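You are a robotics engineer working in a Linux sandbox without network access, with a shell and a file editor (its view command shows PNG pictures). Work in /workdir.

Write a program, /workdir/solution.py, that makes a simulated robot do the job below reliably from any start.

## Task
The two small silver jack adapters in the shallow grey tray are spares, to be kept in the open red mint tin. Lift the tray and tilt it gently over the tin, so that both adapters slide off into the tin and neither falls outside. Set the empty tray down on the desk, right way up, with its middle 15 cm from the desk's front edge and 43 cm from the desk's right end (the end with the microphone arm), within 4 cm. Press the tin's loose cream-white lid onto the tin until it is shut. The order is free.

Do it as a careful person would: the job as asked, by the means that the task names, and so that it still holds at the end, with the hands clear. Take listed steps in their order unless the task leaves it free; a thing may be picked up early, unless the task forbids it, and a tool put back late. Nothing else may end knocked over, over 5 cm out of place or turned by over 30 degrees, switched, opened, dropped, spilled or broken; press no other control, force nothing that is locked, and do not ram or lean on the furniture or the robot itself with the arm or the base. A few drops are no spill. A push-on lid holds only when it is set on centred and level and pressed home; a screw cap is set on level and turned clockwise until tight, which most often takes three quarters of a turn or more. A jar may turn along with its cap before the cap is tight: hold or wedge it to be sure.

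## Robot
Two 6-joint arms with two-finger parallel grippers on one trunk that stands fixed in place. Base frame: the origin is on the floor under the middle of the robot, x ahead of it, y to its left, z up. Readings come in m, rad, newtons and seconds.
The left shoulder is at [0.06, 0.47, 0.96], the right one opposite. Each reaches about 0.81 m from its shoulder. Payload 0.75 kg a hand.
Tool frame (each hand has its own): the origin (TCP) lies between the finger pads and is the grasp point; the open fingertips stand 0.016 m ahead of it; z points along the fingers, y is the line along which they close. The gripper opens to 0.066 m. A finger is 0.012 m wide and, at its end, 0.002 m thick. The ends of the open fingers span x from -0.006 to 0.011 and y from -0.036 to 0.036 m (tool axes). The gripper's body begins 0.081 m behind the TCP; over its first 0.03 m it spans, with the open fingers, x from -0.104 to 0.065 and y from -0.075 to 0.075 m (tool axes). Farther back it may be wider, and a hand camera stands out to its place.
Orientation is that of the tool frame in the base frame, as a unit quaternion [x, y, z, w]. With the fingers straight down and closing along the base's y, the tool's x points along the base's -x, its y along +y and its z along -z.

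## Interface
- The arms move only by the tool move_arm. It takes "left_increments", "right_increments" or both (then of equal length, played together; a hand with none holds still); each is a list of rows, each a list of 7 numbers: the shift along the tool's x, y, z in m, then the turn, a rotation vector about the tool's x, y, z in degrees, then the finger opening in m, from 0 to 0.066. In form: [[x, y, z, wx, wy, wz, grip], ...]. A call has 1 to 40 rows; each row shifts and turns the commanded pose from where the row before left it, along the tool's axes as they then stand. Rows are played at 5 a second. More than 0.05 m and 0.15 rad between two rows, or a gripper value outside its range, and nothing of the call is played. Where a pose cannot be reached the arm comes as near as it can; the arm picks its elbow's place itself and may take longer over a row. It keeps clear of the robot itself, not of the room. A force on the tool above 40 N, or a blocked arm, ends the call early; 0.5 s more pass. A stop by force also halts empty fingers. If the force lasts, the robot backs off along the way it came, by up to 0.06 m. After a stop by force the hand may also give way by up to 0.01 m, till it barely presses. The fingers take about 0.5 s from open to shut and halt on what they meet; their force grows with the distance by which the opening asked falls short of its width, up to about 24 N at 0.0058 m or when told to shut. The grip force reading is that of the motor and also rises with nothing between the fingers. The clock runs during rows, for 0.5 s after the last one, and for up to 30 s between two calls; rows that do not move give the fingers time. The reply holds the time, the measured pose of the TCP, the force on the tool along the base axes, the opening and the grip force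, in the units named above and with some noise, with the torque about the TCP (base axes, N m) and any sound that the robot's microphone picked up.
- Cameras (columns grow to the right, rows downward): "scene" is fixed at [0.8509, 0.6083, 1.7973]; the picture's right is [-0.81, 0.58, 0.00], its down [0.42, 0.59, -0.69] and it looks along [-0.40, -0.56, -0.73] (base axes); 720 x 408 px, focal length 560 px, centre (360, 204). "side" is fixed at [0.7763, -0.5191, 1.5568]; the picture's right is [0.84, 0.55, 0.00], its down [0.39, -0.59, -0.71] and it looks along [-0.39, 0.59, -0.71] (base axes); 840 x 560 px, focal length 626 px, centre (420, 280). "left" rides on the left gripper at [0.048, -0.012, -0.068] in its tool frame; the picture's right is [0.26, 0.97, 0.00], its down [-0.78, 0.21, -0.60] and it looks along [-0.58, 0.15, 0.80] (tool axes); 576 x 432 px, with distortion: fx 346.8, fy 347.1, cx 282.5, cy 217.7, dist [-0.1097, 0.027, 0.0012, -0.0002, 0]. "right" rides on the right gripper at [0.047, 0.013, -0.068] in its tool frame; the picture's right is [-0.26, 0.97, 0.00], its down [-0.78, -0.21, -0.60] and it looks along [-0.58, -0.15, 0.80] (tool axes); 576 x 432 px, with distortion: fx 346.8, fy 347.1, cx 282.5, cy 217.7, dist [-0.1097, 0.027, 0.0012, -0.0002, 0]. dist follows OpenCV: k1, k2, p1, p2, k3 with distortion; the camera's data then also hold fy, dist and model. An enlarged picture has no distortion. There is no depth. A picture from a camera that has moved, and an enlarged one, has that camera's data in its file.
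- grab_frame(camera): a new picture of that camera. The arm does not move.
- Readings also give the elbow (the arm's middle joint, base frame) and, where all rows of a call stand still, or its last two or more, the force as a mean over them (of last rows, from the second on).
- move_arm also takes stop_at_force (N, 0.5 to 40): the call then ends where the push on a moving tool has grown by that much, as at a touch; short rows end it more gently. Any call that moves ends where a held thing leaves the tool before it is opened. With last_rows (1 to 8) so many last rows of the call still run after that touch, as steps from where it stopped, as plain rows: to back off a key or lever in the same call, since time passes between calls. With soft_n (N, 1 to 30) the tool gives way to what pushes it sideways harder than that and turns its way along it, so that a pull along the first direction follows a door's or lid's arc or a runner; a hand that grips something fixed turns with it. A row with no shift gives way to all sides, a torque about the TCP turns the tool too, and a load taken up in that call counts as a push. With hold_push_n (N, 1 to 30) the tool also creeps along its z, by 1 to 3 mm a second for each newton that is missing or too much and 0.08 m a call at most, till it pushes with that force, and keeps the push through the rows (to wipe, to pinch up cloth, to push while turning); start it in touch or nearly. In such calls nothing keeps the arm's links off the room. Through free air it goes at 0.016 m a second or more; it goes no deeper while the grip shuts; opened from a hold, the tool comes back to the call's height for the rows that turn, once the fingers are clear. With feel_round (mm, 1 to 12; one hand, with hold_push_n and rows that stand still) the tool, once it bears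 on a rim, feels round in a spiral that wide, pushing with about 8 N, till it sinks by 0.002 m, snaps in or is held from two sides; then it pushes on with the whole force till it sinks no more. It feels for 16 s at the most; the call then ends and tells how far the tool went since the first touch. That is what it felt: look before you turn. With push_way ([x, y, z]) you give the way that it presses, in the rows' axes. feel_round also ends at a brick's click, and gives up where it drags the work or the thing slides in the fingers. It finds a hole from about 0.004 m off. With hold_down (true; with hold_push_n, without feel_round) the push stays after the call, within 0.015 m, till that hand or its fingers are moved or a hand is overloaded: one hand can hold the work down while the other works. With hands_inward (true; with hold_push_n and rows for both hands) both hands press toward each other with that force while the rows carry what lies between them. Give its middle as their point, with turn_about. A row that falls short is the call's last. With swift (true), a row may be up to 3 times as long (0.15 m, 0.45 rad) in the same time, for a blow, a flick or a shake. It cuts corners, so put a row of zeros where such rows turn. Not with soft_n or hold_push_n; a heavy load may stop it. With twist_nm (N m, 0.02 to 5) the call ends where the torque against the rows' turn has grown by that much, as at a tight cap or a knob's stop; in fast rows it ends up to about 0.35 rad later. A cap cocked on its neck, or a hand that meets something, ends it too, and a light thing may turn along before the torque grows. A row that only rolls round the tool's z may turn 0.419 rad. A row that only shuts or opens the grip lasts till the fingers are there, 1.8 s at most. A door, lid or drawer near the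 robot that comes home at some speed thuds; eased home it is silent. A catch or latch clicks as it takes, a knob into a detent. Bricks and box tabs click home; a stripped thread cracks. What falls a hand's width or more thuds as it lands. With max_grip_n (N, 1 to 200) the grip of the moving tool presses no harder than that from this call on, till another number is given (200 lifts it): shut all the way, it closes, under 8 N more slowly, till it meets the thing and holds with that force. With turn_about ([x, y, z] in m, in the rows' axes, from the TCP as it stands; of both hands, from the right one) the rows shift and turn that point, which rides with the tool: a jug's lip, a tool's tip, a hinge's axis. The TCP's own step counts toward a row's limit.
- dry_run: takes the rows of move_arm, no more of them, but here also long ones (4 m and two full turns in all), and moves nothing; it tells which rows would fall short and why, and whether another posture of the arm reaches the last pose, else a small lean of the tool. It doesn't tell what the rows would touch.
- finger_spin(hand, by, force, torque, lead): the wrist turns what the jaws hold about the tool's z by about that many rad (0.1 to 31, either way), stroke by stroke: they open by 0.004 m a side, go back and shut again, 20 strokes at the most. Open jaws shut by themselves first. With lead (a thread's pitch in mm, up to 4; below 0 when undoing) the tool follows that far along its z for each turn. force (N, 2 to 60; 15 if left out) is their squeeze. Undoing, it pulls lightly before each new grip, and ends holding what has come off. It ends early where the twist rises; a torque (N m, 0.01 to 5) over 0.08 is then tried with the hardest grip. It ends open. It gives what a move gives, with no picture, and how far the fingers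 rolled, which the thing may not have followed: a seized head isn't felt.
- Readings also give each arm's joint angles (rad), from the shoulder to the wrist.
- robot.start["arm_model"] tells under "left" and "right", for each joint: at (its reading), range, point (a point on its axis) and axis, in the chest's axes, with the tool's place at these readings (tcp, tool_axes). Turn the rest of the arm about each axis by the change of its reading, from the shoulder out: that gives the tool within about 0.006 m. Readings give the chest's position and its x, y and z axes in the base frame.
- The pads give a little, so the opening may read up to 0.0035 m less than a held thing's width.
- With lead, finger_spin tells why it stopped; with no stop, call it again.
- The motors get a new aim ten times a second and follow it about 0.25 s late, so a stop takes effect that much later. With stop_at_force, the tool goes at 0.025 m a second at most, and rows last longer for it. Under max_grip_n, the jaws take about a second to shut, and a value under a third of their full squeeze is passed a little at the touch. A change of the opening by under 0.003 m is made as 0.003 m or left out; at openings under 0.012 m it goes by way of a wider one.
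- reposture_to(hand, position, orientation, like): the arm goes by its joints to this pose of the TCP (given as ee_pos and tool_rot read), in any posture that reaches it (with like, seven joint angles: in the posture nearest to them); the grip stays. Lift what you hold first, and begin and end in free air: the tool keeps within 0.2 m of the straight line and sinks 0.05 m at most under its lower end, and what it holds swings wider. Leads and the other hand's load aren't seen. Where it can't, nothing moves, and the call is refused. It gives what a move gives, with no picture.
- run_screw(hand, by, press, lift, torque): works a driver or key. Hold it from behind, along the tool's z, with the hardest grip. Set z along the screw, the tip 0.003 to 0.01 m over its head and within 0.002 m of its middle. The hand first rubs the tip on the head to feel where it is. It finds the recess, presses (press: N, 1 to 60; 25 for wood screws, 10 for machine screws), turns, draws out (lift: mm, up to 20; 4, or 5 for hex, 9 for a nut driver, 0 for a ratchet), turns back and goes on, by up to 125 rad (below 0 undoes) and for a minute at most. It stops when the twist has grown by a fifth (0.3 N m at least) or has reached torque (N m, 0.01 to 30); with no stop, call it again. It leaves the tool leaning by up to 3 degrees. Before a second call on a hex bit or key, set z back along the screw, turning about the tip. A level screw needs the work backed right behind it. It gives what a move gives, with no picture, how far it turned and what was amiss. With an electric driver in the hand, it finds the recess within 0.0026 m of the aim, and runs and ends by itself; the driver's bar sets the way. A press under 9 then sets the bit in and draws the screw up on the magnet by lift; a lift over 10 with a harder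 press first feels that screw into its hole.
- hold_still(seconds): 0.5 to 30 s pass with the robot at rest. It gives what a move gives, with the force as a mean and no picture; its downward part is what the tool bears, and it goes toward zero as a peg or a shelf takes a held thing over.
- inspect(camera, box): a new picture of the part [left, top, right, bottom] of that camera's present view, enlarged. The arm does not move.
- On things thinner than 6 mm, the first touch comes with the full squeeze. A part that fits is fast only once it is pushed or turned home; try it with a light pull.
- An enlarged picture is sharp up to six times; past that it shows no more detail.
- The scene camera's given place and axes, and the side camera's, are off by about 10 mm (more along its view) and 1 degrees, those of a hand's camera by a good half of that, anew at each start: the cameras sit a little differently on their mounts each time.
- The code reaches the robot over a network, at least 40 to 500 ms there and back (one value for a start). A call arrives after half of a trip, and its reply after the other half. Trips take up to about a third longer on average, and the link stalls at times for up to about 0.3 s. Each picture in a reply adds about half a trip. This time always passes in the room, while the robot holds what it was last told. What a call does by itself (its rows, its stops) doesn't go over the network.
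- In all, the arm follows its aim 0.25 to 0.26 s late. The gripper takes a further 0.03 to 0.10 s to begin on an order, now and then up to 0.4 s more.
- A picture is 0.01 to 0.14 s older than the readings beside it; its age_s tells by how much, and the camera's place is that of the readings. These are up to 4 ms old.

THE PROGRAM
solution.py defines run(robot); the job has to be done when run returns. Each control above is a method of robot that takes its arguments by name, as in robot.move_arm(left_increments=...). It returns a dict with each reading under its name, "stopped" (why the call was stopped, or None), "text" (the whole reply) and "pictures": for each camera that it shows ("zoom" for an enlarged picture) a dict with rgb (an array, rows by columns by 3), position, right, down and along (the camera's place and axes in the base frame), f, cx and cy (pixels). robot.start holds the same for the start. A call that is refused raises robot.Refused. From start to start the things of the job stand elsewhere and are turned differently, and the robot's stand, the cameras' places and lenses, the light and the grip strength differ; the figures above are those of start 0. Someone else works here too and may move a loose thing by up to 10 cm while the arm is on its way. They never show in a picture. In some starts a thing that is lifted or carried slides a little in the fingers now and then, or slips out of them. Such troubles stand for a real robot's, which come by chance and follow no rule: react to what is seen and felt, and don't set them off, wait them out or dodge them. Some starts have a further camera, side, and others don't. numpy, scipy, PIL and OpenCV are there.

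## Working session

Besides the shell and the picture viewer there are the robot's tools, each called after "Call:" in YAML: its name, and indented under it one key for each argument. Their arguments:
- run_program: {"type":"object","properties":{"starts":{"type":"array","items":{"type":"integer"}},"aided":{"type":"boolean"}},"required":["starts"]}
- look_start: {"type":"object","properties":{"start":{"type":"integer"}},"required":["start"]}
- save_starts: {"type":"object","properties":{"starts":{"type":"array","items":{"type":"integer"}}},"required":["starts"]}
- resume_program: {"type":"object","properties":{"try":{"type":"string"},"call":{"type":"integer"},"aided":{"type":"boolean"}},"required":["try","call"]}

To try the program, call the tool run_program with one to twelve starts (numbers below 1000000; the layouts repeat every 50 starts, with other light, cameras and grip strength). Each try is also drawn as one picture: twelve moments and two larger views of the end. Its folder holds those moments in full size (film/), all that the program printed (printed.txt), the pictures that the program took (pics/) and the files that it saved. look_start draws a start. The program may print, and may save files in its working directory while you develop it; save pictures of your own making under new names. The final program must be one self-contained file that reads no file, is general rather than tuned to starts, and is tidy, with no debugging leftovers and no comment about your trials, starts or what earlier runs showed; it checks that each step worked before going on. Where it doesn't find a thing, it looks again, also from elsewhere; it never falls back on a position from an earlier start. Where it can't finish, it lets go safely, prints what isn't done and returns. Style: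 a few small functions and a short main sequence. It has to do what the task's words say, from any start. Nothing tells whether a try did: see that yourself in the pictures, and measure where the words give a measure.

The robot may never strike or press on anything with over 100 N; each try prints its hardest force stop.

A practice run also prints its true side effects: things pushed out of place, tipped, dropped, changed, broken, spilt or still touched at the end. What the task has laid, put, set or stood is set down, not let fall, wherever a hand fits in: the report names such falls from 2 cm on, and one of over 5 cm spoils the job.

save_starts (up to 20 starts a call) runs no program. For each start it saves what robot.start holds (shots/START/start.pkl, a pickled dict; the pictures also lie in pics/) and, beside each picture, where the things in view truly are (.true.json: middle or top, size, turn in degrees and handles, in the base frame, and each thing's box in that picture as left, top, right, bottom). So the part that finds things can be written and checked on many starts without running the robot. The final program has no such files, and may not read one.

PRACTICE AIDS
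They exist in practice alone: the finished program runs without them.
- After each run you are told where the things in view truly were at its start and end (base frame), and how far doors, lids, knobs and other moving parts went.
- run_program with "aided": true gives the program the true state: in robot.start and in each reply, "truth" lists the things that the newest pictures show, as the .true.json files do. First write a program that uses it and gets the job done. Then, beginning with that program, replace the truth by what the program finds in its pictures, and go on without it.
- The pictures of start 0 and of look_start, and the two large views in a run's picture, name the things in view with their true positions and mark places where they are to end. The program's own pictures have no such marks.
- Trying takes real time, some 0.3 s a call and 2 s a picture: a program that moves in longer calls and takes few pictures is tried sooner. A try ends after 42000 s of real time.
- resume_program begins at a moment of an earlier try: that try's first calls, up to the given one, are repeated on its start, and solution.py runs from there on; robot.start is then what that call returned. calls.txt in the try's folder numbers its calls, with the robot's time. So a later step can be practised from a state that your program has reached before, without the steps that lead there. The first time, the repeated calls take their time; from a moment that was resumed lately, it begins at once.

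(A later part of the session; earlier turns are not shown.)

```bash
cd /workdir; cat src/a_geometry.py src/b_vision.py
```

```text
"""Pour two jack adapters from a tray into a tin, set the tray down and shut the tin.

The arms' readings are some degrees off, so each grasp, the pouring and the lid are steered by
what the hands' cameras see of the things themselves. The main sequence is run, at the end.

Poses are 4 x 4 matrices in the base frame, lengths are in metres and angles in degrees.
A thing's frame lies in the middle of its underside, with x along its length.
"""
from collections import namedtuple
from contextlib import suppress
from functools import partial
from itertools import product

import cv2
import numpy as np
from numpy.linalg import inv, norm
from scipy.ndimage import binary_opening, gaussian_filter1d
from scipy.spatial.distance import cdist
from scipy.spatial.transform import Rotation


class Trouble(Exception):
    """A step did not work."""


# ---------------------------------------------------------------- poses

def frame(rotation=np.eye(3), position=(0, 0, 0)):
    T = np.eye(4)
    T[:3, :3], T[:3, 3] = rotation, position
    return T


def shift(x=0.0, y=0.0, z=0.0):
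    return frame(position=(x, y, z))


def turn(axis, degrees):
    i, j = {'x': (1, 2), 'y': (2, 0), 'z': (0, 1)}[axis]
    c, s, T = np.cos(np.radians(degrees)), np.sin(np.radians(degrees)), np.eye(4)
    T[i, i], T[i, j], T[j, i], T[j, j] = c, -s, s, c
    return T


def twist(vector):
    """The pose of a shift and a rotation vector (rad), given as six numbers."""
    return frame(Rotation.from_rotvec(vector[3:]).as_matrix(), vector[:3])


def apply(T, points):
    return np.asarray(points) @ T[:3, :3].T + T[:3, 3]


def rotation_vector(T):
    return Rotation.from_matrix(T[:3, :3]).as_rotvec()


def heading(T):
    return np.degrees(np.arctan2(T[1, 0], T[0, 0]))


def tilt(T):
    return np.degrees(np.arccos(min(T[2, 2], 1)))


def level(T):
    """A pose with its tilt taken out."""
    return shift(*T[:3, 3]) @ turn('z', heading(T))


def apart(A, B):
    """The level distance between two poses."""
    return norm((A - B)[:2, 3])


def facing(T, like):
    """T or T turned by half a turn, whichever heads more like the other pose."""
    return T if T[:2, 0] @ like[:2, 0] >= 0 else T @ turn('z', 180)


def reread(goal, before, now):
    """A goal shifted by the gap between two readings of a thing, unless that has been moved."""
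    return shift(*(now - before)[:3, 3]) @ goal if apart(before, now) < 0.045 else goal


def hand(x, y, z, yaw=0, lean=0):
    """A tool pose with the fingers down, their tips leaning toward the heading yaw."""
    return shift(x, y, z) @ turn('z', yaw) @ turn('y', 180 - lean)


def pinch(x, y, z, yaw, lean):
    """Like hand, for the point between the pads' ends."""
    return hand(x, y, z, yaw, lean) @ shift(z=-0.012)


def hover(T):
    """The tool pose from which a grasp is begun and to which the hand withdraws."""
    return shift(z=0.035) @ T @ shift(z=-0.02)


def between(A, B, stride):
    """Poses from A (left out) to B, at most a stride apart; a radian counts as 0.22 m."""
    way, swing = (B - A)[:3, 3], rotation_vector(inv(A) @ B)
    count = int(max(norm(way), 0.22 * norm(swing)) / stride) + 1
    return [shift(*way * t) @ A @ twist(np.r_[0, 0, 0, swing * t])
            for t in np.arange(1, count + 1) / count]


# ---------------------------------------------------------------- the things' colours and shapes

def redness(r, g, b):
    return (r - 1.6 * g + 0.6 * np.minimum(b, g)) / (r + 25)


def greyness(r, g, b):
    return (np.minimum(r, b) + 1) / (np.maximum(r, b) + 15)


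def whiteness(r, g, b):
    return np.minimum(r, b) / 255


def woodiness(r, g, b):
    return (r - b) / 255


def darkness(r, g, b):
    return -np.log(r + 40)


def ring(length, width, radius, z):
    """The corner points of a level rectangle with rounded corners."""
    angles = np.radians([a + 90 * k for k in range(4) for a in (0, 30, 60, 90)])
    corners = np.repeat([[1, 1], [-1, 1], [-1, -1], [1, -1]], 4, 0)
    middles = corners * [length / 2 - radius, width / 2 - radius]
    return np.c_[middles + radius * np.c_[np.cos(angles), np.sin(angles)], np.full(16, z)]


def solid(length, width, radius, *levels):
    """The points of a rounded block, from an inset and a height for each of its levels."""
    return np.vstack([ring(length - 2 * inset, width - 2 * inset, radius - inset, z)
                      for inset, z in levels])


def loop(points):
    """The edges from each of the points to the next."""
    return list(zip(points, np.roll(points, -1, 0)))


# A shape stands out by a colour measure along the silhouette of one of its hulls, and along the
# inner edges of its rim. Edges are looked for within ever shorter reaches, in pixels.
# Three weights rank its fits: whole favours those at whose silhouette the colour ends, pull
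# those near the guess, and flat those that lie in the plane of the guess.
Shape = namedtuple('Shape', 'name length width height colour hulls rim whole pull flat reaches',
                   defaults=[[], 0, 0, 0, (12, 8, 5, 3, 3)])
TRAY_WALL, TRAY_FLOOR, TIN_WALL = 0.0025, 0.0035, 0.002
TRAY_TOP = ring(0.15, 0.1, 0.005, 0.014)
TRAY_RIM = loop(ring(0.145, 0.095, 0.003, 0.014))
TIN = Shape('tin', 0.065, 0.05, 0.07, redness, [solid(0.065, 0.05, 0.003, (0, 0), (0, 0.07))])
LID = Shape('lid', 0.068, 0.053, 0.012, whiteness, [ring(0.068, 0.053, 0.003, 0.012)])
ADAPTER = Shape('adapter', 0.046, 0.007, 0.009, greyness, [ring(0.046, 0.008, 0.002, 0.005)])
# The tray has four hulls, since its long and its short outer walls may each be lit or dark.
TRAY = Shape('tray', 0.15, 0.1, 0.014, greyness,
             [np.r_[TRAY_TOP, ring(length, width, 0.005, 0)]
              for length, width in product((0.15, 0.1), (0.1, 0.05))], pull=0.04, flat=1)
TILTED_TRAY = TRAY._replace(
    hulls=[solid(0.15, 0.1, 0.005, (0.001, 0), (0, 0.001), (0, 0.014))],
    rim=TRAY_RIM[11:], whole=0.5, pull=0.1, flat=0, reaches=(24, 16, *TRAY.reaches))
# While the lid is set on, it and the tin are so near that their rounded edges matter.
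SHADED_TIN = TIN._replace(
    hulls=[solid(0.065, 0.05, 0.004, (0, 0), (0, 0.0693), (0.0007, 0.07))],
    rim=loop(ring(0.0604, 0.0454, 0.002, 0.0697)), whole=1)
HELD_LID = LID._replace(
    hulls=[solid(0.068, 0.053, 0.003, (0.0027, 0), (0.0008, 0.0008), (0, 0.0027),
                 (0, 0.0093), (0.0008, 0.0112), (0.0027, 0.012))])
AROUND_LID = solid(0.072, 0.057, 0.003, (0, -0.002), (0, 0.014))


# ---------------------------------------------------------------- fitting shapes to pictures

class Picture:
    """A camera's picture with its lens and its pose."""

    def __init__(self, data):
        self.rgb = cv2.GaussianBlur(data['rgb'].astype(np.float32), (0, 0), 0.7)
        axes = np.array([data['right'], data['down'], data['along']]).T
        self.pose = frame(Rotation.from_matrix(axes).as_matrix(), data['position'])
        self.focal = np.array([data['f'], data.get('fy', data['f'])])
        self.centre = np.array([data['cx'], data['cy']]) - 0.5
        self.distortion = data.get('dist', np.zeros(5))

    def colour(self, measure):
        """The image of a colour measure."""
        return measure(*cv2.split(self.rgb)).astype(np.float32)

    def project(self, points):
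        """The pixels at which points of the base frame appear."""
        x, y, z = np.moveaxis(apply(inv(self.pose), points), -1, 0)
        x, y = np.clip([x, y] / np.maximum(z, 1e-6), -1.5, 1.5)
        k1, k2, p1, p2, _ = self.distortion
        r = x * x + y * y
        gain = 1 + k1 * r + k2 * r * r + 2 * (p1 * y + p2 * x)
        return np.stack([x * gain + p2 * r, y * gain + p1 * r], -1) * self.focal + self.centre

    def scale(self, T):
        """Pixels per metre at a pose."""
        return self.focal[0] / max((inv(self.pose) @ T)[2, 3], 0.05)

    def height(self, T):
        """How high the camera is above the plane of a pose."""
        return (inv(T) @ self.pose)[2, 3]


def sample(image, pixels):
    """The image's values at a grid of pixels; NaN outside the image."""
    return cv2.remap(image, pixels.astype(np.float32), None, cv2.INTER_LINEAR,
                     borderValue=(np.nan,) * 3)


def overhead(picture, measure, plane, xs, ys):
    """A colour measure as seen from above on a plane, with a row for each x."""
    grid = np.stack([*np.meshgrid(xs, ys, indexing='ij'), np.zeros((len(xs), len(ys)))], -1)
    return sample(picture.colour(measure), picture.project(apply(plane, grid)))


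def silhouette(picture, hull, T):
    """The edges that bound a hull in the picture, as pairs of points in its own frame."""
    pixels = picture.project(apply(T, hull)).astype(np.float32)
    return loop(hull[cv2.convexHull(pixels, returnPoints=False).ravel()])


def outline(picture, hull, rim, T):
    return silhouette(picture, hull, T) + rim


def tray_edges(picture, T):
    """Where the tray's foot and its bright rim may stand out."""
    foot = [(a, b) for a, b in silhouette(picture, TRAY.hulls[0], T) if a[2] + b[2] == 0]
    return foot + outline(picture, TRAY_TOP, TRAY_RIM, T)


def finger_edges(opening):
    """The edges of both fingers' ends that a hand's camera sees, in the tool frame."""
    corners = np.array([[10.7, 9.3, -1.1], [6.2, 1.9, 18.9], [6.2, -0.1, 18.9],
                        [-3.4, -0.1, 18.9], [-10.8, 1.9, -1.1]]) / 1000 + [0, opening / 2, 0]
    edges = [(corners[i + 1], corners[i]) for i in (0, 2, 3)]
    return edges + [(b * [1, -1, 1], a * [1, -1, 1]) for a, b in edges]


def trace(picture, edges, T, spacing):
    """Points along the edges and the outward normal of each in the picture."""
    points, ways = [], []
    for a, b in edges:
        count = round(norm(b - a) / spacing)
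        points += [a + (b - a) * (k + 0.5) / count for k in range(count)]
        ways += [b - a] * count
    points, ways = np.array(points), np.array(ways)
    way = picture.project(apply(T, points + 0.01 * ways)) - picture.project(apply(T, points))
    return points, way[:, ::-1] * [1, -1] / (norm(way, axis=1, keepdims=True) + 1e-9)


def scan(picture, image, edges, T, span, spacing):
    """For several depths: the best contrast across the edges within the span, and its pose."""
    steps = np.linspace(-span, span, 17)
    points, normals = trace(picture, edges, T, spacing)
    normals = normals * max(0.1 * span * picture.scale(T), 2)
    for depth in np.linspace(-1.2 * span, 1.2 * span, 7):
        shifts = np.array(list(product(steps, steps, [depth]))) @ picture.pose[:3, :3].T
        pixels = picture.project(apply(T, points) + shifts[:, None])
        contrast = sample(image, pixels - normals) - sample(image, pixels + normals)
        scores = np.clip(np.nan_to_num(contrast), -0.2, 0.2).mean(1)
        yield scores.max(), shift(*shifts[scores.argmax()]) @ T


def best_poses(scans, count):
    """The poses with the highest contrasts in some scans."""
    found = [pair for pairs in scans for pair in pairs]
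    return [T for _, T in sorted(found, key=lambda pair: -pair[0])[:count]]


def nearest_edges(image, pixels, normals, reach):
    """Where the image falls most steeply along each normal, and how far to trust that."""
    steps = np.arange(-reach - 3, reach + 3.1, 0.5)
    profiles = sample(image, pixels[:, None] + steps[:, None] * normals[:, None])
    slopes = np.nan_to_num(-2 * gaussian_filter1d(profiles, 1.5, order=1, mode='nearest'))
    k = 6 + np.argmax(slopes[:, 6:-6] * (1 - 0.4 * (steps[6:-6] / reach) ** 2), 1)
    a, b, c = (slopes[np.arange(len(k)), k + i] for i in (-1, 0, 1))
    offsets = steps[k] + np.clip(0.25 * (a - c) / np.minimum(a - 2 * b + c, -1e-9), -0.5, 0.5)
    return pixels + offsets[:, None] * normals, (b > 0.015) * np.clip(b / 0.05, 0, 1)


def refine(picture, image, edges_at, T, spacing, leeway, reaches=TIN.reaches):
    """Fit a pose to the image's edges. Returns it and the share of edge points that agree."""
    def misfit(x):
        return ((picture.project(apply(T @ twist(x), points)) - found) * normals).sum(1)

    prior, x = np.diag(np.array(leeway) ** -2.0), np.zeros(6)
    for reach in reaches:
        points, normals = trace(picture, edges_at(T @ twist(x)), T @ twist(x), spacing)
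        pixels = picture.project(apply(T @ twist(x), points))
        found, trust = nearest_edges(image, pixels, normals, reach)
        for _ in range(4):
            r = misfit(x)
            J = np.array([(misfit(x + 1e-5 * e) - r) / 1e-5 for e in np.eye(6)])
            weighted = J * trust / (1 + (4 * r / reach) ** 2) ** 2 / (reach / 2) ** 2
            x = x - np.linalg.solve(weighted @ J.T + prior, weighted @ r + prior @ x)
    return T @ twist(x), np.mean(trust / (1 + (misfit(x) / 1.5) ** 4))


def wholeness(picture, image, shape, T):
    """From -1 to 1: how far the shape's colour ends at its silhouette."""
    points, normals = trace(picture, silhouette(picture, shape.hulls[0], T), T, shape.length / 48)
    steps = np.array([-1.5, 1.5, 3, 5, 7, 9])[:, None, None] / 1000 * picture.scale(T)
    inside, *outside = sample(image, picture.project(apply(T, points)) + steps * normals)
    return np.clip(np.nan_to_num(inside - np.fmax.reduce(outside)) / 0.15, -1, 1).mean()


def fit(picture, shape, guess, span=0.02, turns=(0,), axis='z', sway=0.08, hidden=None):
    """The pose of a shape near a guess, and the share of its outline that is seen there.

    The guess is shifted by up to the span, turned about the axis by each of the turns and
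    swayed by about that many rad. What lies behind the hull of the hidden points is left out.
    """
    image, spacing = picture.colour(shape.colour), shape.length / 12
    leeway, fits = (0.03, 0.03, 0.03, sway, sway, sway), []
    if hidden is not None:
        cv2.fillConvexPoly(image, cv2.convexHull(np.int32(picture.project(hidden))), np.nan)
    for hull in shape.hulls:
        edges_at = partial(outline, picture, hull, shape.rim)
        scans = (scan(picture, image, edges_at(T), T, span, spacing)
                 for T in (guess @ turn(axis, angle) for angle in turns))
        fits += [refine(picture, image, edges_at, T, spacing / 4, leeway, shape.reaches)
                 for T in best_poses(scans, 4 + 3 * len(turns[:4]))]
    if shape is TRAY:
        image, edges_at = picture.colour(whiteness), partial(tray_edges, picture)
        fits = [refine(picture, image, edges_at, T, spacing / 4, leeway, reaches)
                for T, _ in fits for reaches in (shape.reaches, shape.reaches[2:])]
    merits = [seen + shape.whole * wholeness(picture, image, shape, T)
              - shape.pull * (norm((T - guess)[:3, 3]) / span) ** 2
              - shape.flat * ((picture.height(T) - picture.height(guess)) / 0.06) ** 2
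              for T, seen in fits]
    return fits[np.argmax(merits)]


def fit_fingers(picture, tool, opening):
    """The tool's pose as its own camera sees it, and the share of the fingers' edges seen."""
    image, edges = picture.colour(darkness), finger_edges(opening)
    scans = (scan(picture, image, edges, shift(*depth * picture.pose[:3, 2]) @ tool, 0.016, 0.002)
             for depth in (-0.022, 0, 0.022))
    leeway = 0.005, 0.005, 0.008, 0.006, 0.006, 0.008
    fits = [refine(picture, image, lambda T: edges, T, 0.001, leeway)
            for T in best_poses(scans, 3)]
    return max(fits, key=lambda pair: pair[1])


# ---------------------------------------------------------------- spotting things in pictures

def standing_out(image, cell, shape, ray, angle):
    """For each cell of an overhead image: how a shape there, seen along a ray, stands out."""
    hull, grid = shape.hulls[0], np.mgrid[-40:41, -40:41]
    leaning = np.outer(hull[:, 2] - hull[:, 2].mean(), ray / ray[2])
    corners = apply(turn('z', angle), hull) - leaning
    polygon = cv2.convexHull(np.int32(corners[:, 1::-1] / cell + 40.5))
    inside = cv2.fillConvexPoly(np.zeros((81, 81)), polygon, 1)
    rim = cv2.dilate(inside, np.ones((9, 9))) - inside
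    x, y = np.tensordot(turn('z', -angle)[:2, :2] / [[shape.length], [shape.width]], grid, 1)
    masks = [inside] + [rim * (a > np.abs(b)) for a, b in ((x, y), (-x, y), (y, x), (-y, x))]
    middle, *sides = (cv2.filter2D(image, -1, mask / mask.sum()) for mask in masks)
    return 2 * middle - np.mean(sides, 0) - np.max(sides, 0)


def spots(picture, shape, near, radius, cell=0.003):
    """The likeliest poses of a shape that stands in the plane of near, within a radius of it."""
    steps = np.arange(-radius - 0.1, radius + 0.1, cell)
    plane = shift(*near[:3, 3]) @ shift(z=shape.hulls[0][:, 2].mean())
    image = overhead(picture, shape.colour, plane, steps, steps)
    way = np.hypot(steps[:, None], steps) / radius
    free = ~np.isnan(image) & (way < 1)
    image = np.nan_to_num(image, nan=np.nanmedian(np.r_[image.ravel(), 0]))
    ray, peaks = (plane - picture.pose)[:3, 3], {}
    scores = np.array([standing_out(image, cell, shape, ray, a) for a in range(0, 180, 10)])
    while len(peaks) < 3 and np.max(free * scores) > 0:
        k, i, j = np.unravel_index(np.argmax(free * scores), scores.shape)
        peaks[steps[i], steps[j], 10 * k] = scores[k, i, j] * (1 - 0.3 * way[i, j] ** 2)
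        free &= np.hypot(steps[:, None] - steps[i], steps - steps[j]) > 0.8 * shape.length
    return [shift(*near[:3, 3]) @ shift(x, y) @ turn('z', angle)
            for x, y, angle in sorted(peaks, key=peaks.get, reverse=True)]


def spot_adapter(picture, near, radius):
    """The pose of a small bright bar that has bare wood all round it, within a radius of near."""
    steps, origin = np.arange(-radius - 0.04, radius + 0.04, 0.001), shift(*near[:3, 3])
    plane = origin @ shift(z=0.005)
    image, wood = (np.nan_to_num(overhead(picture, measure, plane, steps, steps))
                   for measure in (ADAPTER.colour, woodiness))
    bars = np.uint8(cv2.morphologyEx(image, cv2.MORPH_TOPHAT, np.ones((21, 21))) > 0.15)
    bars = cv2.morphologyEx(bars, cv2.MORPH_CLOSE, np.ones((5, 5)))
    for contour in cv2.findContours(bars, cv2.RETR_EXTERNAL, cv2.CHAIN_APPROX_NONE)[0]:
        middle, sides, angle = cv2.minAreaRect(contour)
        y, x = steps[0] + 0.001 * np.array(middle)
        if 27 < max(sides) < 56 and 5 < min(sides) < 14 and np.hypot(x, y) < radius:
            box = np.int32(cv2.boxPoints((middle, np.add(sides, 16), angle)))
            rim = cv2.polylines(np.zeros_like(bars), [box], True, 1) > 0
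            inside = cv2.fillPoly(np.zeros_like(bars), [contour], 1) > 0
            bare = (wood[rim] > 0.2) & (image[rim] < 0.64)
            if np.percentile(image[inside], 80) > 0.68 and bare.mean() > 0.75:
                angle = 90 * (sides[0] > sides[1]) - angle
                return facing(origin @ shift(x, y) @ turn('z', angle), near)
    raise Trouble('no adapter is seen on the desk')


def desk_corner(picture, tray):
    """The desk's front right corner, x pointing away, seen in the plane that the tray lies on."""
    xs, ys, edges = np.arange(-0.35, -0.04, 0.002), np.arange(-0.35, 0.1, 0.002), []
    for angle in np.arange(-9, 9.1, 0.5):
        plane = tray @ turn('z', angle - heading(tray))
        light = overhead(picture, lambda r, g, b: np.log(g + 10), plane, xs, ys)
        wood = overhead(picture, woodiness, plane, xs, ys) > 0.2
        rise = np.nan_to_num((light[4:] - light[:-4]) * wood[4:]).mean(1)
        edges.append((rise.max(), plane @ shift(xs[2 + rise.argmax()])))
    rise, front = max(edges, key=lambda edge: edge[0])
    xs, ys = np.arange(0.01, 0.035, 0.002), np.arange(-0.75, 0, 0.002)
    strip = overhead(picture, redness, front, xs, ys).mean(0)
    on_desk = binary_opening(strip > 0.55 * np.percentile(np.nan_to_num(strip), 90), np.ones(5))
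    end = on_desk.argmax()
    if rise < 0.33 or end < 6 or np.isnan(strip[end - 6]):
        raise Trouble('the edges of the desk are not seen')
    return front @ shift(y=ys[end] - 0.014)  # the wood's colour ends short of the desk's end


def adapters_along(picture, tray):
    """The x of the adapter toward the tray's -y and of the other one; None if it is empty."""
    xs, ys = np.arange(-0.066, 0.066, 0.001), np.arange(-0.046, 0.046, 0.001)
    image = np.nan_to_num(overhead(picture, darkness, tray @ shift(z=0.008), xs, ys))
    lines = np.uint8(cv2.morphologyEx(image, cv2.MORPH_TOPHAT, np.ones((9, 9))) > 0.13)
    blob = cv2.morphologyEx(lines, cv2.MORPH_CLOSE, np.ones((9, 9)), borderValue=0)
    blob = cv2.morphologyEx(blob, cv2.MORPH_OPEN, np.ones((5, 5)), borderValue=0)
    x = xs[np.nonzero(blob.T)[1]]
    return [half.mean() for half in np.array_split(x, 2)] if len(x) > 80 else None


def dark_rings(picture, tin):
    """How many dark rings of adapters are seen on the tin's floor; each shows two or three."""
    xs, ys = np.arange(-0.03, 0.03, 0.0005), np.arange(-0.022, 0.022, 0.0005)
    image = overhead(picture, lambda r, g, b: -np.log(b + 40), tin @ shift(z=0.008), xs, ys)
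    lines = cv2.morphologyEx(np.nan_to_num(image), cv2.MORPH_TOPHAT, np.ones((5, 1))) > 0.2
    lines = cv2.morphologyEx(np.uint8(lines), cv2.MORPH_OPEN, np.ones((1, 3)))
    return cv2.connectedComponents(cv2.dilate(lines, np.ones((3, 3))))[0] - 1


def red_unchanged(before, after):
    """The share of a picture's red pixels that are about as bright in a later one."""
    change = np.log((after.rgb[..., 0] + 10) / (before.rgb[..., 0] + 10))
    return np.mean(np.abs(change[before.colour(redness) > 0.3]) < 0.3)
```

```bash
cd /workdir; cat src/dev.py src/log.py mk.sh brief.sh; ls runs/050_start75; grep -n pop runs/050_start75/trace.txt; grep -l "pop" runs/*/calls.txt runs/*/moves.txt runs/*/printed.txt
```

```text
# ---- dev
import pickle
np.set_printoptions(precision=4,suppress=True,linewidth=200)
LOG=[];TRUTH={}
def show(T): return 'mm %s deg %s'%((T[:3,3]*1000).round(1),Rotation.from_matrix(T[:3,:3]).as_euler('xyz',degrees=True).round(1))
NAMES={'tin':'mint tin','lid':'mint tin lid','tray':'badge blank tray'}
def true(n,truth=None):
    t=[t for t in (truth or TRUTH['all'].values()) if t['name']==NAMES.get(n,n)][0]
    return shift(*(np.array(t['centre'])-[0,0,t['size'][2]/2]))@turn('z',t['yaw'])
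class Spy:
    def __init__(s,robot):
        s.robot=robot;s.start=robot.start;s.Refused=robot.Refused;TRUTH['all']={};s.note(robot.start);s.n=0
    def note(s,r):
        for t in r.get('truth') or []: TRUTH['all'][t['name']]=t
        if r.get('truth'): TRUTH['last']=r['truth']
        for k,p in (r.get('pictures') or {}).items(): TRUTH['pic']=p
        TRUTH['time']=r.get('time_s')
        for line in r.get('text','').split('\n'):
            if 'say' in globals() and any(w in line.lower() for w in ('click','thud','sound','heard','slip')): say('SOUND',line[:200])
    def __getattr__(s,k):
        f=getattr(s.robot,k)
        def g(**a):
            r=f(**a);s.note(r);s.n+=1;TRUTH['call']=s.n;return r
        return g
def keep(tag,picture,**k): LOG.append(dict(tag=tag,pic=TRUTH['pic'],pose=picture.pose,truth=dict(TRUTH['all']),last=TRUTH.get('last'),**k))
def dump():
    for e in LOG: e['pic']=dict(e['pic'],rgb=None,jpg=cv2.imencode('.jpg',e['pic']['rgb'],[cv2.IMWRITE_JPEG_QUALITY,97,cv2.IMWRITE_JPEG_SAMPLING_FACTOR,cv2.IMWRITE_JPEG_SAMPLING_FACTOR_444])[1])
    pickle.dump(LOG,open('log.pkl','wb'))
def tr(robot,names=('mint tin','mint tin lid'),cam='scene'):
    t=robot.grab_frame(camera=cam)['truth']
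    print('TRUTH',[(x['name'][-4:],x['centre'],x['yaw'],x['tilt']) for x in t if x['name'] in names]);return t

import sys,traceback,time
_fit,_marks,_run,_corner,_refine=fit,adapters_along,run,desk_corner,refine
OUT=open('trace.txt','w')
def say(*a): print(TRUTH.get('call'),*a,file=OUT,flush=True)
def mm(v): return ','.join('%.0f'%(x*1000) for x in v)
def show(T): return mm(T[:3,3])+'/'+','.join('%.0f'%a for a in Rotation.from_matrix(T[:3,:3]).as_euler('xyz',degrees=True))
def fit(picture,shape,guess,span=0.02,turns=(0,),axis='z',sway=0.08,hidden=None):
    T,q=_fit(picture,shape,guess,span,turns,axis,sway,hidden)
    f=sys._getframe(3);tag=f.f_code.co_name if f.f_code.co_name!='find' else f.f_back.f_code.co_name
    name='tilted' if shape is TILTED_TRAY else shape.name
    keep(tag,picture,T=T,shape=name,seen=q,guess=guess,span=span,turns=turns,sway=sway,hidden=hidden,call=TRUTH['call'])
    try: t=true(shape.name);e='E %s/%.0f'%(mm(apply(T,(0,0,shape.height/2))-apply(t,(0,0,shape.height/2))),heading(inv(facing(t,T))@T))
    except Exception: e=''
    say('#%d'%(len(LOG)-1),tag,name,'%.2f'%q,show(T),'G',mm((T-guess)[:3,3]),e)
    return T,q
_fingers=fit_fingers
def fit_fingers(picture,tool,opening):
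    T,q=_fingers(picture,tool,opening)
    keep('cal',picture,seen=q,tool=T);say('#%d'%(len(LOG)-1),'cal %.2f'%q,mm((inv(picture.pose)@tool-inv(picture.pose)@T)[:3,3]))
    return T,q
def probe(eye,angle):
    t=eye.robot.grab_frame(camera='left').get('truth')
    if not t: return
    g=lambda n:[x for x in t if x['name']==n]
    if not(g('mint tin') and g('badge blank tray')): return
    tin=facing(true('tin',t),WORK);tr_=g('badge blank tray')[0];th=tr_['tilt'];c=apply(inv(tin),tr_['centre']);R=turn('x',-th)
    lip=c+apply(R,(0,.0475,.007));low=c[2]+min(apply(R,(0,.05,.007))[2],apply(R,(0,.05,-.007))[2])-.07
    say('POUR',angle,th,'tin',mm(tin[:2,3]),'lip',mm(lip[:2]),'gap',mm([low]),'ad',[mm(apply(inv(tin),x['centre'])) for x in g('jack adapter')])
_bar=spot_adapter
def spot_adapter(picture,near,radius):
    try: T=_bar(picture,near,radius)
    except Trouble: keep('bar',picture);say('#%d'%(len(LOG)-1),'bar none');raise
    keep('bar',picture,T=T,shape='adapter');say('#%d'%(len(LOG)-1),'bar',show(T));return T
def adapters_along(picture,tray):
    m=_marks(picture,tray);keep('marks',picture,T=tray,shape='tray',seen=m[0] if m else 0);say('#%d'%(len(LOG)-1),'marks',m and mm(m));return m
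_red=red_unchanged
def red_unchanged(a,b):
    r=_red(a,b);say('red_unchanged %.2f'%r);return r
_rings=dark_rings
def dark_rings(picture,tin):
    n=_rings(picture,tin);keep('above',picture,T=tin,shape='tin',seen=n);say('#%d'%(len(LOG)-1),'rings',n);return n
_sight=sight
def sight(arm,shape,guess,least,span=0.02,**o):
    if shape is TILTED_TRAY: probe(arm,sys._getframe(1).f_locals['angle'])
    return _sight(arm,shape,guess,least,span,**o)
def desk_corner(picture,tray):
    keep('desk',picture,T=tray,shape='tray');return _corner(picture,tray)
def wrap(cls,name,after=None):
    f=getattr(cls,name)
    def g(s,*a,**k):
        try: r=f(s,*a,**k)
        except Trouble as t: say(name,'TROUBLE',t);raise
        if after: after(s,r,*a,**k)
        return r
    g.__name__=name;setattr(cls,name,g)
def state():
    return [(n,mm(true(n)[:3,3]),round(heading(true(n)))) for n in('tin','lid') if NAMES[n] in TRUTH['all']]
wrap(Arm,'touch_down',lambda s,r,goal,*a:say('touch',s.side,mm((s.pose-goal)[:3,3]),round(s.reading[s.side+'_contact_force'][2])))
wrap(Arm,'grip',lambda s,r,w:say('grip',s.side,s.width))
wrap(Arm,'press',lambda s,r:say('press',s.reading['stopped']))
MOV=open('moves.txt','w')
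def mv(s,r,*a,**k):
    f=sys._getframe(3);n=f.f_code.co_name+'<'+f.f_back.f_code.co_name+'<'+f.f_back.f_back.f_code.co_name
    print(TRUTH['call'],s.side[0],n,'pose',','.join('%.1f'%(x*1000) for x in s.pose[:3,3]),'cmd-pose',mm((s.command-s.pose)[:3,3]),'F',np.round(s.reading[s.side+'_contact_force']).astype(int).tolist(),'q',np.degrees(s.reading[s.side+'_joint angles']).round().astype(int).tolist(),'lag',s.lag.round(1).tolist(),'w',s.width,file=MOV,flush=True)
wrap(Arm,'move',mv)
wrap(Arm,'anchor',lambda s,r:say('ANCHOR',s.side,mm(s.pose[:3,3]),mm((s.command-s.pose)[:3,3]),sys._getframe(6).f_code.co_name))
_move=Arm.move
def move(s,*poses,**k):
    if s.side=='right' and poses and 'studio desk' in TRUTH['all']:
        P=[s.command,*poses];way=[T for A,B in zip(P,P[1:]) for T in between(A,B,.02)]
        g=cdist(np.vstack([forearm('right',T) for T in way]),MICROPHONE+np.r_[TRUTH['all']['studio desk']['top']]-(.18,.172,0)).min()
        if g<.088: say('MIC',round(g*1000),sys._getframe(1).f_code.co_name)
    return _move(s,*poses,**k)
Arm.move=move
wrap(Job,'take',lambda s,r,shape,p:say('took',shape.name,r[0].side,'lean %.0f'%(180-tilt(r[0].grasp)),'to',show(r[0].way[-1]) if r[0].way else ''))
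def deskrel(): return mm(true('tray')[:2,3]-np.array(TRUTH['all']['studio desk']['top'][:2])+[.18,.72]) if 'studio desk' in TRUTH['all'] else ''
wrap(Job,'view_desk',lambda s,r,*a:say('DESK',a[1:],'tray rel',show(inv(r[1])@r[0]),'true',deskrel()))
wrap(Job,'examine_tray',lambda s,r:say('TRAY miss',s.goal is not None and show(inv(s.goal)@s.at['tray']),'true',deskrel()))
wrap(Job,'attempt',lambda s,r,step,*a:say('==== STEP',step.__name__,r,state()))
def lidprobe(s,r,*a):
    t=s.arms['left'].robot.grab_frame(camera='left').get('truth')
    if t:
        try: say('LIDON',show(inv(facing(true('tin',t),WORK))@facing(true('lid',t),WORK)))
        except Exception: pass
wrap(Job,'set_lid',lidprobe)
wrap(Arm,'play',lambda s,r,*a: r and say('STOP',s.side,'elbow %.0f'%s.joints[2],r[:80]))
def run(robot):
    try: _run(Spy(robot))
    finally: dump()
#!/bin/bash
cd /workdir; cat src/[a-z]_*.py > lib.py
if [ -n "$1" ]; then cat lib.py src/dev.py src/$1.py > solution.py; else cp lib.py solution.py; fi
cat lib.py src/dev.py > libdev.py
python3 -c "import solution"
#!/bin/bash
# brief.sh run [from] [to] [pattern]
awk -v a=${2:-0} -v b=${3:-99999} '$1>=a && $1<=b' runs/$1/trace.txt | grep -E "${4:-took|TROUBLE|STOP|STEP|red_|rings|DESK|TRAY|MIC|LIDON|SOUND}" | cut -c1-140
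calls.txt
film
film.png
log.pkl
moves.txt
pics
printed.txt
solution.py
trace.txt
116:355 SOUND heard: pop
```

```bash
cd /workdir; awk '$1>=290' runs/050_start75/trace.txt | cut -c1-160; echo; awk '$1>=335 && $1<=380' runs/050_start75/moves.txt | cut -c1-190
```

```text
292 #61 set_lid lid 0.69 435,-24,895/0,-1,79 G -1,-1,-0 E -1,-12,1/-0
293 #62 set_lid tin 0.22 435,-23,799/-4,1,80 G 3,9,-1 E 4,-13,-2/-1
298 #63 set_lid lid 0.75 431,-21,890/-4,1,80 G 0,0,-0 E -1,-12,3/-1
299 #64 set_lid tin 0.23 436,-22,802/-4,2,81 G 0,1,3 E 4,-12,2/-0
303 #65 set_lid lid 0.76 430,-19,887/-4,2,81 G -0,-0,-0 E -1,-12,2/-0
304 #66 set_lid tin 0.24 436,-22,800/-5,-0,81 G 0,0,-2 E 4,-12,-1/0
308 #67 set_lid lid 0.73 429,-21,884/-5,-0,81 G 0,0,0 E -1,-11,2/-1
309 #68 set_lid tin 0.25 434,-21,801/-4,-1,81 G -2,1,1 E 3,-12,1/-0
319 touch left 1,-1,2 9
323 LIDON 0,-0,71/0,0,1
332 touch left 0,-1,2 10
333 SOUND heard: snap
337 press None
338 ==== STEP shut_tin True [('tin', '429,-10,800', 80), ('lid', '429,-10,870', -99)]
342 #69 examine lid 0.98 433,-8,863/-4,3,86 G 7,1,-7 E 3,3,-7/5
345 #70 examine lid 0.97 434,-8,864/-4,3,85 G 7,3,-6 E 4,3,-6/4
347 #71 take lid 0.86 420,2,856/-4,2,86 G -14,10,-8 E -10,13,-14/5
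355 grip right 0.0498
355 took lid right lean 50 to 605,19,870/0,0,64
355 SOUND heard: pop
368 touch right 0,0,-2 8
375 #72 examine lid 0.91 612,12,867/-5,2,64 G 7,5,-3 E -2,6,-4/4
375 ==== STEP return_tin True [('tin', '615,6,800', 61), ('lid', '614,6,871', -120)]

335 l nudge<sink<press pose 427.6,-22.1,906.6 cmd-pose -4,8,-32 F [10, -14, 21] q [53, 39, 0, 65, 1, 50, -3] lag [0.0, 2.3, 1.0, 0.6, 0.4, -0.3] w 0.0
336 l press<g<press_lid pose 427.6,-22.1,906.7 cmd-pose -4,8,-32 F [10, -12, 20] q [53, 39, 0, 65, 1, 49, -3] lag [-0.0, 2.4, 0.8, 0.7, 0.7, -0.3] w 0.0
337 l press<g<press_lid pose 425.5,-19.4,907.1 cmd-pose 2,1,-8 F [-13, 17, -1] q [53, 39, 0, 65, 1, 51, -3] lag [0.1, 0.9, -0.2, 0.3, -0.0, -0.1] w 0.0
338 l nudge<settle<press_lid pose 424.6,-18.0,930.1 cmd-pose 4,-1,21 F [-1, 1, -9] q [53, 38, 0, 62, 1, 56, -3] lag [0.1, -1.6, -0.6, 0.4, -0.1, -0.4] w 0.0
339 l park<use<tin_at_home pose 240.7,299.0,1019.9 cmd-pose -1,1,0 F [8, -8, 4] q [43, -27, 0, 125, 0, 72, 3] lag [-0.4, -0.0, -0.1, 0.6, 0.4, -0.6] w 0.0655
340 r examine<tin_at_home<return_tin pose 351.4,-90.3,990.5 cmd-pose 2,2,0 F [-11, -13, -4] q [53, 12, 0, 91, -1, 58, 3] lag [-0.2, 0.4, -0.6, 0.2, -0.0, -0.2] w 0.0661
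343 r examine<confirm<take pose 352.2,-77.6,990.4 cmd-pose 1,1,1 F [-10, -16, -6] q [54, 14, 0, 88, -1, 59, 3] lag [-0.2, 0.0, -0.0, 0.4, -0.4, -0.3] w 0.0661
346 r take<g<carry pose 426.3,-51.7,920.8 cmd-pose 3,1,-1 F [-16, -11, 0] q [39, 25, 0, 95, 56, 37, -88] lag [-0.1, 0.5, -0.7, 0.1, 0.2, -0.1] w 0.0661
348 r nudge<settle<take pose 414.9,-26.2,893.8 cmd-pose 4,2,-1 F [-12, -13, 3] q [41, 29, 0, 94, 61, 34, -93] lag [-0.0, 0.6, -0.5, 1.2, -0.8, -1.4] w 0.0661
349 r nudge<settle<take pose 417.5,-24.1,893.3 cmd-pose 1,-3,-7 F [3, 1, 6] q [41, 30, 0, 94, 62, 33, -95] lag [-0.2, 0.5, 0.5, 0.8, -0.5, -0.8] w 0.0661
350 r nudge<settle<take pose 415.7,-26.7,890.1 cmd-pose 3,-2,16 F [13, 14, -7] q [41, 30, 0, 94, 61, 34, -94] lag [-0.4, -1.8, 0.5, 0.9, 0.1, -0.8] w 0.0661
351 r nudge<settle<take pose 416.8,-27.9,891.2 cmd-pose 3,-0,18 F [7, 7, -7] q [41, 30, 0, 94, 62, 34, -94] lag [-0.4, -1.9, 0.3, 1.3, -0.0, -1.3] w 0.0661
352 r nudge<settle<take pose 418.4,-27.0,893.8 cmd-pose 5,2,21 F [-2, -2, -8] q [41, 30, 0, 94, 62, 34, -94] lag [-0.2, -1.8, -0.2, 1.4, -0.2, -1.4] w 0.0661
353 r nudge<settle<take pose 416.8,-24.4,866.6 cmd-pose -1,-2,-9 F [4, 2, 6] q [41, 33, 0, 95, 69, 32, -102] lag [-0.0, 0.7, 0.4, 0.8, -0.4, -0.7] w 0.0661
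354 r nudge<settle<take pose 416.5,-27.3,861.3 cmd-pose -0,-2,-8 F [3, 1, 4] q [41, 33, 0, 95, 67, 32, -101] lag [-0.1, 0.8, 0.3, 1.0, -0.2, -0.9] w 0.0661
355 r set_fingers<grip<g pose 416.5,-27.1,860.6 cmd-pose -0,-2,-7 F [-1, -1, 5] q [41, 33, 0, 95, 68, 32, -101] lag [-0.1, 0.7, 0.2, 0.4, -0.2, -0.3] w 0.0498
356 r nudge<settle<lift pose 414.0,-28.7,880.5 cmd-pose 6,3,24 F [-2, -1, -11] q [41, 30, 0, 94, 62, 33, -94] lag [-0.2, -2.0, -0.5, 1.0, -0.2, -1.0] w 0.0498
357 r nudge<settle<lift pose 415.7,-25.9,885.4 cmd-pose 6,2,24 F [3, 3, -9] q [41, 30, 0, 94, 63, 33, -95] lag [-0.2, -2.1, -0.3, 0.6, -0.4, -0.6] w 0.0498
358 r lift<carry<return_tin pose 416.0,-25.7,886.4 cmd-pose 6,2,23 F [4, 3, -8] q [41, 30, 0, 94, 63, 33, -95] lag [-0.2, -2.1, -0.3, 0.7, -0.4, -0.7] w 0.0498
359 r nudge<follow<carry pose 591.5,-7.8,882.4 cmd-pose 4,-2,2 F [-26, -16, 1] q [36, 53, 0, 52, 35, 34, -54] lag [-0.2, 0.1, -0.2, 0.0, -0.5, -0.4] w 0.0498
360 r nudge<sink<touch_down pose 591.8,-7.8,872.3 cmd-pose 2,-3,-1 F [-14, -10, 3] q [36, 54, 0, 52, 36, 33, -55] lag [-0.2, -0.2, 0.7, 0.4, -0.8, -0.6] w 0.0498
361 r nudge<sink<touch_down pose 591.5,-7.8,863.3 cmd-pose 2,-3,-5 F [5, 4, 4] q [36, 55, 0, 53, 38, 32, -57] lag [-0.2, -0.0, 1.0, 0.4, -1.2, -0.3] w 0.0498
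362 r nudge<sink<touch_down pose 592.1,-6.6,860.4 cmd-pose 1,-5,-12 F [12, 8, 8] q [36, 55, 0, 54, 38, 30, -57] lag [-0.4, 0.7, 0.7, 0.7, -0.5, -0.9] w 0.0498
363 r nudge<sink<touch_down pose 592.1,-6.5,860.1 cmd-pose 2,-4,-9 F [-14, -8, 6] q [36, 55, 0, 54, 40, 30, -58] lag [-0.3, 0.9, -0.3, -0.1, 0.1, -0.2] w 0.0498
364 r nudge<sink<touch_down pose 592.6,-6.3,859.9 cmd-pose 2,-5,-13 F [-22, -14, 8] q [36, 55, 0, 53, 39, 31, -58] lag [-0.3, 0.9, 0.3, -0.3, -0.4, -0.1] w 0.0498
365 r nudge<sink<touch_down pose 592.8,-6.0,860.0 cmd-pose 1,-7,-17 F [6, 4, 9] q [36, 55, 0, 53, 39, 31, -58] lag [-0.3, 0.9, 1.0, 0.1, -0.9, -0.8] w 0.0498
366 r nudge<sink<touch_down pose 593.3,-5.5,859.7 cmd-pose -1,-9,-21 F [14, 9, 11] q [36, 55, 0, 53, 39, 30, -58] lag [-0.4, 0.9, 1.5, 0.0, -0.6, -0.9] w 0.0498
367 r nudge<sink<touch_down pose 592.4,-6.7,859.8 cmd-pose -4,-9,-26 F [16, 11, 9] q [36, 55, 0, 54, 39, 30, -59] lag [-0.5, 1.2, 1.6, -0.0, 0.1, -0.8] w 0.0498
368 r touch_down<g<put pose 592.1,-7.1,859.7 cmd-pose -2,-6,-18 F [11, 6, 8] q [36, 55, 0, 54, 39, 30, -59] lag [-0.3, 0.9, 1.0, 0.2, -0.0, -0.7] w 0.0498
369 r set_fingers<put<carry pose 588.5,-10.1,846.0 cmd-pose 2,-3,-4 F [-8, -5, 4] q [36, 56, 0, 54, 39, 30, -59] lag [-0.3, 0.3, 0.1, 0.1, -0.1, -0.2] w 0.0658
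370 r nudge<settle<put pose 590.9,-8.1,877.3 cmd-pose 5,0,35 F [-4, -2, -10] q [36, 54, 0, 52, 35, 34, -54] lag [-0.2, -3.0, 0.3, 0.1, -0.8, -0.2] w 0.0658
371 r nudge<settle<put pose 592.9,-6.1,896.7 cmd-pose 2,1,28 F [29, 18, -4] q [36, 52, 0, 52, 35, 33, -54] lag [0.0, -2.5, 0.5, 0.2, -0.7, -0.1] w 0.0658
372 r put<carry<return_tin pose 580.8,-19.1,880.6 cmd-pose 4,-1,27 F [17, 12, -8] q [35, 50, 0, 58, 37, 33, -56] lag [-0.2, -2.5, 0.4, -0.1, -0.4, 0.1] w 0.0658
373 r examine<tin_at_home<return_tin pose 501.9,-49.1,948.4 cmd-pose 1,1,25 F [4, 3, -8] q [44, 36, 0, 61, -1, 56, 3] lag [-0.0, -2.3, 0.1, 0.2, -0.6, -0.3] w 0.0658
376 r park<clear<run pose 221.4,-276.6,970.7 cmd-pose -1,-3,-1 F [10, 10, 0] q [52, -27, 0, 135, -3, 58, 14] lag [-0.1, -0.7, 0.6, -0.2, 0.1, 0.2] w 0.0658
```

View /workdir/runs/050_start75/film.png

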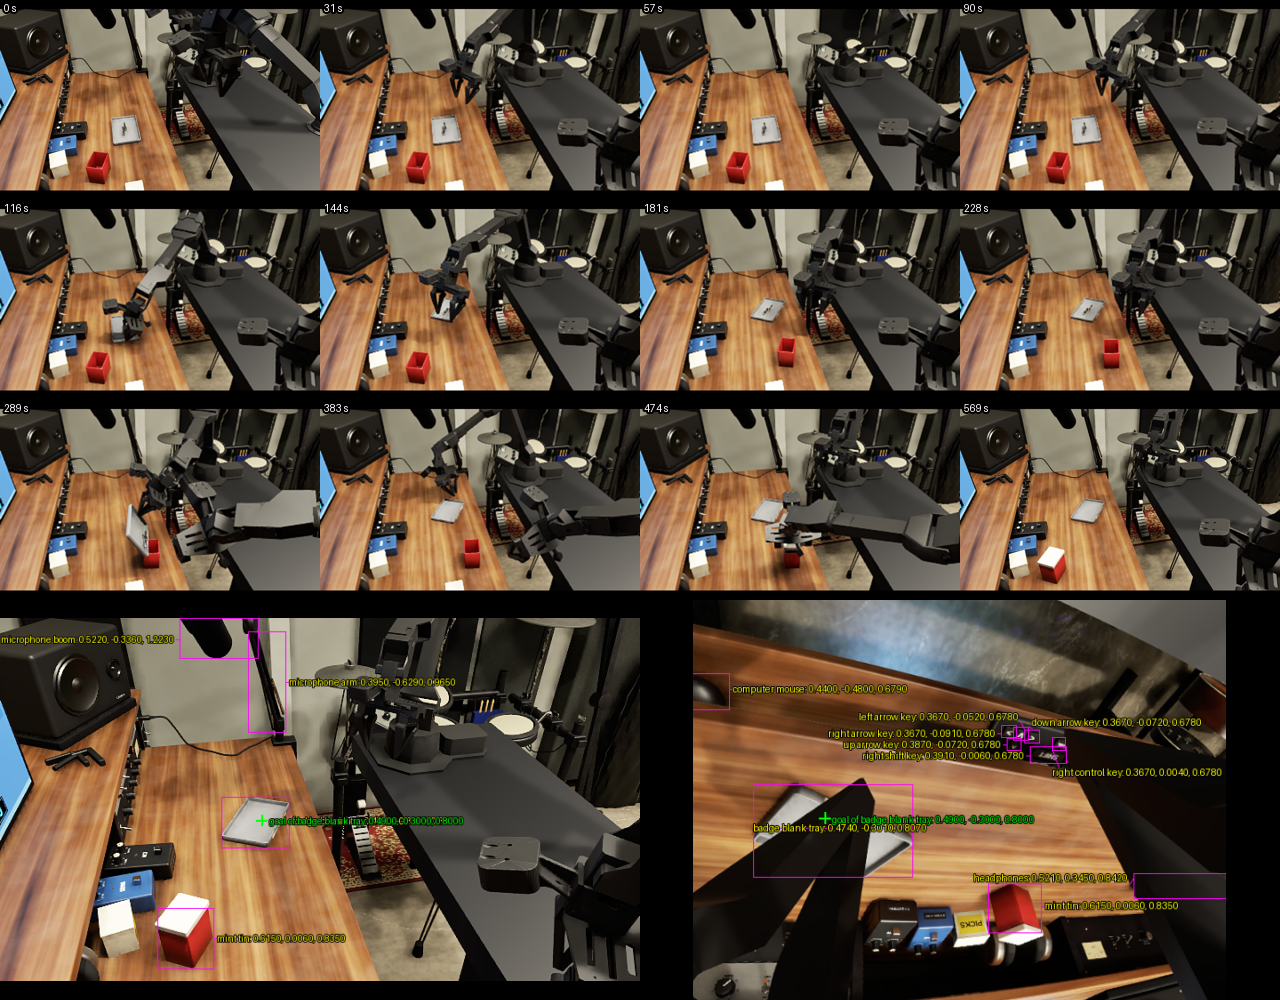

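```bash
cd /workdir; for d in runs/04[6-9]_* runs/050_*; do awk -v d=$d '/STEP shut_tin/{f=1} f&&/take lid/{e=$0} f&&/grip/{g=$4} f&&/took lid/{t=$4" "$6" "$8} f&&/SOUND/{s=s $0} /STEP return_tin/{split(e,a," "); print substr(d,6),"|",t,"|",g,"|",a[5],a[10],"|",s,"|",$8,$9,$11,$12,$13}' $d/trace.txt; done | cut -c1-170
```

```text
046_start11 | right 20 378,-13,870/0,0,66 | 0.0508 | 0.97 -1,12,4/0 |  | 66), ('lid', -113)]  
046_start22 | right 40 497,83,870/0,0,40 | 0.0514 | 0.97 5,3,2/-7 |  | -135), ('lid', -136)]  
046_start23 | left 40 541,117,870/0,0,81 | 0.0508 | 0.92 -2,-5,-9/-4 |  | 84), ('lid', -97)]  
046_start24 | right 40 581,6,870/0,0,24 | 0.051 | 0.96 -3,3,-14/4 |  | 24), ('lid', -157)]  
046_start26 | right 20 369,29,870/0,0,21 | 0.0518 | 0.98 2,-2,-1/-4 |  | -156), ('lid', -151)]  
046_start27 | left 30 536,67,870/0,0,-80 | 0.0507 | 0.89 2,-3,-1/2 |  | 98), ('lid', -81)]  
046_start30 | left 30 476,21,870/0,0,-8 | 0.0515 | 0.84 1,-8,-1/3 |  | -11), ('lid', -11)]  
046_start4 | left 40 521,21,870/0,0,-57 | 0.0512 | 0.93 -2,-8,-9/-5 |  | 128), ('lid', -56)]  
047_start1 | right 40 583,4,870/0,0,19 | 0.0513 | 0.97 1,5,-1/1 |  | 17), ('lid', -161)]  
047_start18 | left 20 424,58,870/0,0,12 | 0.0507 | 0.92 -0,-6,2/3 |  | 7), ('lid', 9)]  
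047_start20 | left 20 360,67,870/0,0,-53 | 0.0507 | 0.85 0,-4,-5/0 |  | -52), ('lid', -53)]  
047_start28 | left 40 662,152,870/0,0,-6 | 0.0517 | 0.85 5,-0,6/3 |  | -7), ('lid', -8)]  
047_start35 |  |  |   |  | -94), ('lid', -95)]  
047_start37 | left 20 472,88,870/0,0,-90 | 0.0504 | 0.87 -1,-6,-2/-3 |  | -90), ('lid', -87)]  
047_start8 | left 20 536,96,870/0,0,-3 | 0.0503 | 0.90 0,-6,-4/1 |  | 176), ('lid', -3)]  
048_start32 | left 20 405,89,870/0,0,-48 | 0.0505 | 0.83 1,-1,8/6 |  | 126), ('lid', -55)]  
048_start35 |  |  |   |  | -94), ('lid', -93)]  
048_start50 | right 50 580,-6,870/0,0,-99 | 0.0518 | 0.83 9,-0,10/-2 |  | 80), ('lid', -101)]  
048_start52 |  |  |   |  | 84), ('lid', -95)]  
048_start53 | left 20 358,44,870/0,0,-29 | 0.0505 | 0.91 0,-4,-8/1 |  | 150), ('lid', -30)]  
048_start55 | right 40 567,-14,870/0,0,71 | 0.0517 | 0.97 1,4,-1/-1 |  | 71), ('lid', -110)]  
048_start56 | right 40 591,-18,870/0,0,34 | 0.0511 | 0.97 4,2,-2/-2 |  | 34), ('lid', -144)]  
048_start57 | right 50 522,102,870/0,0,58 | 0.0524 | 0.89 0,6,-2/1 |  | 53), ('lid', -121)]  
048_start59 | left 50 582,61,870/0,0,-78 | 0.0518 | 0.81 1,-3,0/3 |  | 99), ('lid', -81)]  
048_start63 | right 40 542,17,870/0,0,36 | 0.0518 | 0.96 0,6,1/-0 |  | 37), ('lid', -142)]  
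048_start65 | left 40 550,-5,870/0,0,-13 | 0.0519 | 0.82 2,-2,4/-0 |  | -12), ('lid', -13)]  
049_start51 | right 40 584,4,870/0,0,18 | 0.0505 | 0.96 1,6,-1/0 |  | 21), ('lid', -161)]  
049_start54 | left 50 580,77,870/0,0,-56 | 0.0516 | 0.80 -3,-9,-10/-5 |  | 126), ('lid', -54)]  
049_start58 | left 20 536,95,870/0,0,-3 | 0.0508 | 0.90 -0,-7,-4/1 |  | 175), ('lid', -4)]  
049_start60 | left 20 319,57,870/0,0,-9 | 0.051 | 0.74 -0,-3,4/2 |  | 168), ('lid', -10)]  
049_start61 | right 20 389,-1,870/0,0,67 | 0.0507 | 0.98 -2,11,3/-0 |  | 63), ('lid', -113)]  
049_start62 | left 20 475,53,870/0,0,-27 | 0.0511 | 0.71 0,2,-5/-1 |  | -28), ('lid', -28)]  
049_start64 | left 50 561,49,870/0,0,86 | 0.0515 | 0.81 5,-4,3/3 |  | -96), ('lid', -96)]  
049_start66 | left 20 359,65,870/0,0,-73 | 0.051 | 0.63 1,7,1/4 |  | 100), ('lid', -76)]  
049_start67 | left 40 566,68,870/0,0,-75 | 0.0513 | 0.89 -1,-10,-9/2 |  | 100), ('lid', -78)]  
049_start68 | left 20 426,59,870/0,0,13 | 0.0508 | 0.88 0,-4,-0/4 |  | 7), ('lid', 8)]  
049_start69 | right 20 344,-3,870/0,0,-66 | 0.0517 | 0.98 0,7,5/-3 |  | 117), ('lid', -63)]  
049_start70 | left 20 360,66,870/0,0,-53 | 0.0507 | 0.91 0,-4,-4/-0 |  | -53), ('lid', -53)]  
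050_start66 | left 10 291,28,870/0,0,-71 | 0.0513 | 0.82 -3,2,-3/4 |  | 101), ('lid', -76)]  
050_start71 | left 50 568,-40,870/0,0,-43 | 0.0517 | 0.79 1,-4,-3/5 |  | -45), ('lid', -46)]  
050_start72 | right 40 495,84,870/0,0,40 | 0.0517 | 0.93 6,3,2/-7 |  | -137), ('lid', -138)]  
050_start73 | left 40 540,117,870/0,0,80 | 0.0512 | 0.85 -3,-6,-10/-4 |  | 84), ('lid', -97)]  
050_start74 | left 30 521,73,870/0,0,13 | 0.0507 | 0.88 1,-2,-5/1 |  | 11), ('lid', 11)]  
050_start75 | right 50 605,19,870/0,0,64 | 0.0498 | 0.86 -10,13,-14/5 | 355 SOUND heard: pop | 61), ('lid', -120)]  
050_start76 | right 20 371,28,870/0,0,21 | 0.0524 | 0.98 4,-3,-3/-5 |  | -145), ('lid', -144)]  
050_start77 | left 20 484,58,870/0,0,-82 | 0.051 | 0.90 0,-3,-2/1 |  | 99), ('lid', -82)]  
050_start78 | left 20 600,214,870/0,0,-5 | 0.0515 | 0.90 2,-1,-0/3 |  | -6), ('lid', -4)]  
050_start79 | right 30 542,-31,870/0,0,64 | 0.0518 | 0.97 5,2,-4/-6 |  | -114), ('lid', -109)]  
050_start80 | left 30 478,21,870/0,0,-8 | 0.0508 | 0.88 1,-10,-1/4 |  | -9), ('lid', -10)]  
050_start81 | left 30 590,93,870/0,0,-48 | 0.0515 | 0.94 3,-5,1/6 |  | -53), ('lid', -52)]  
```

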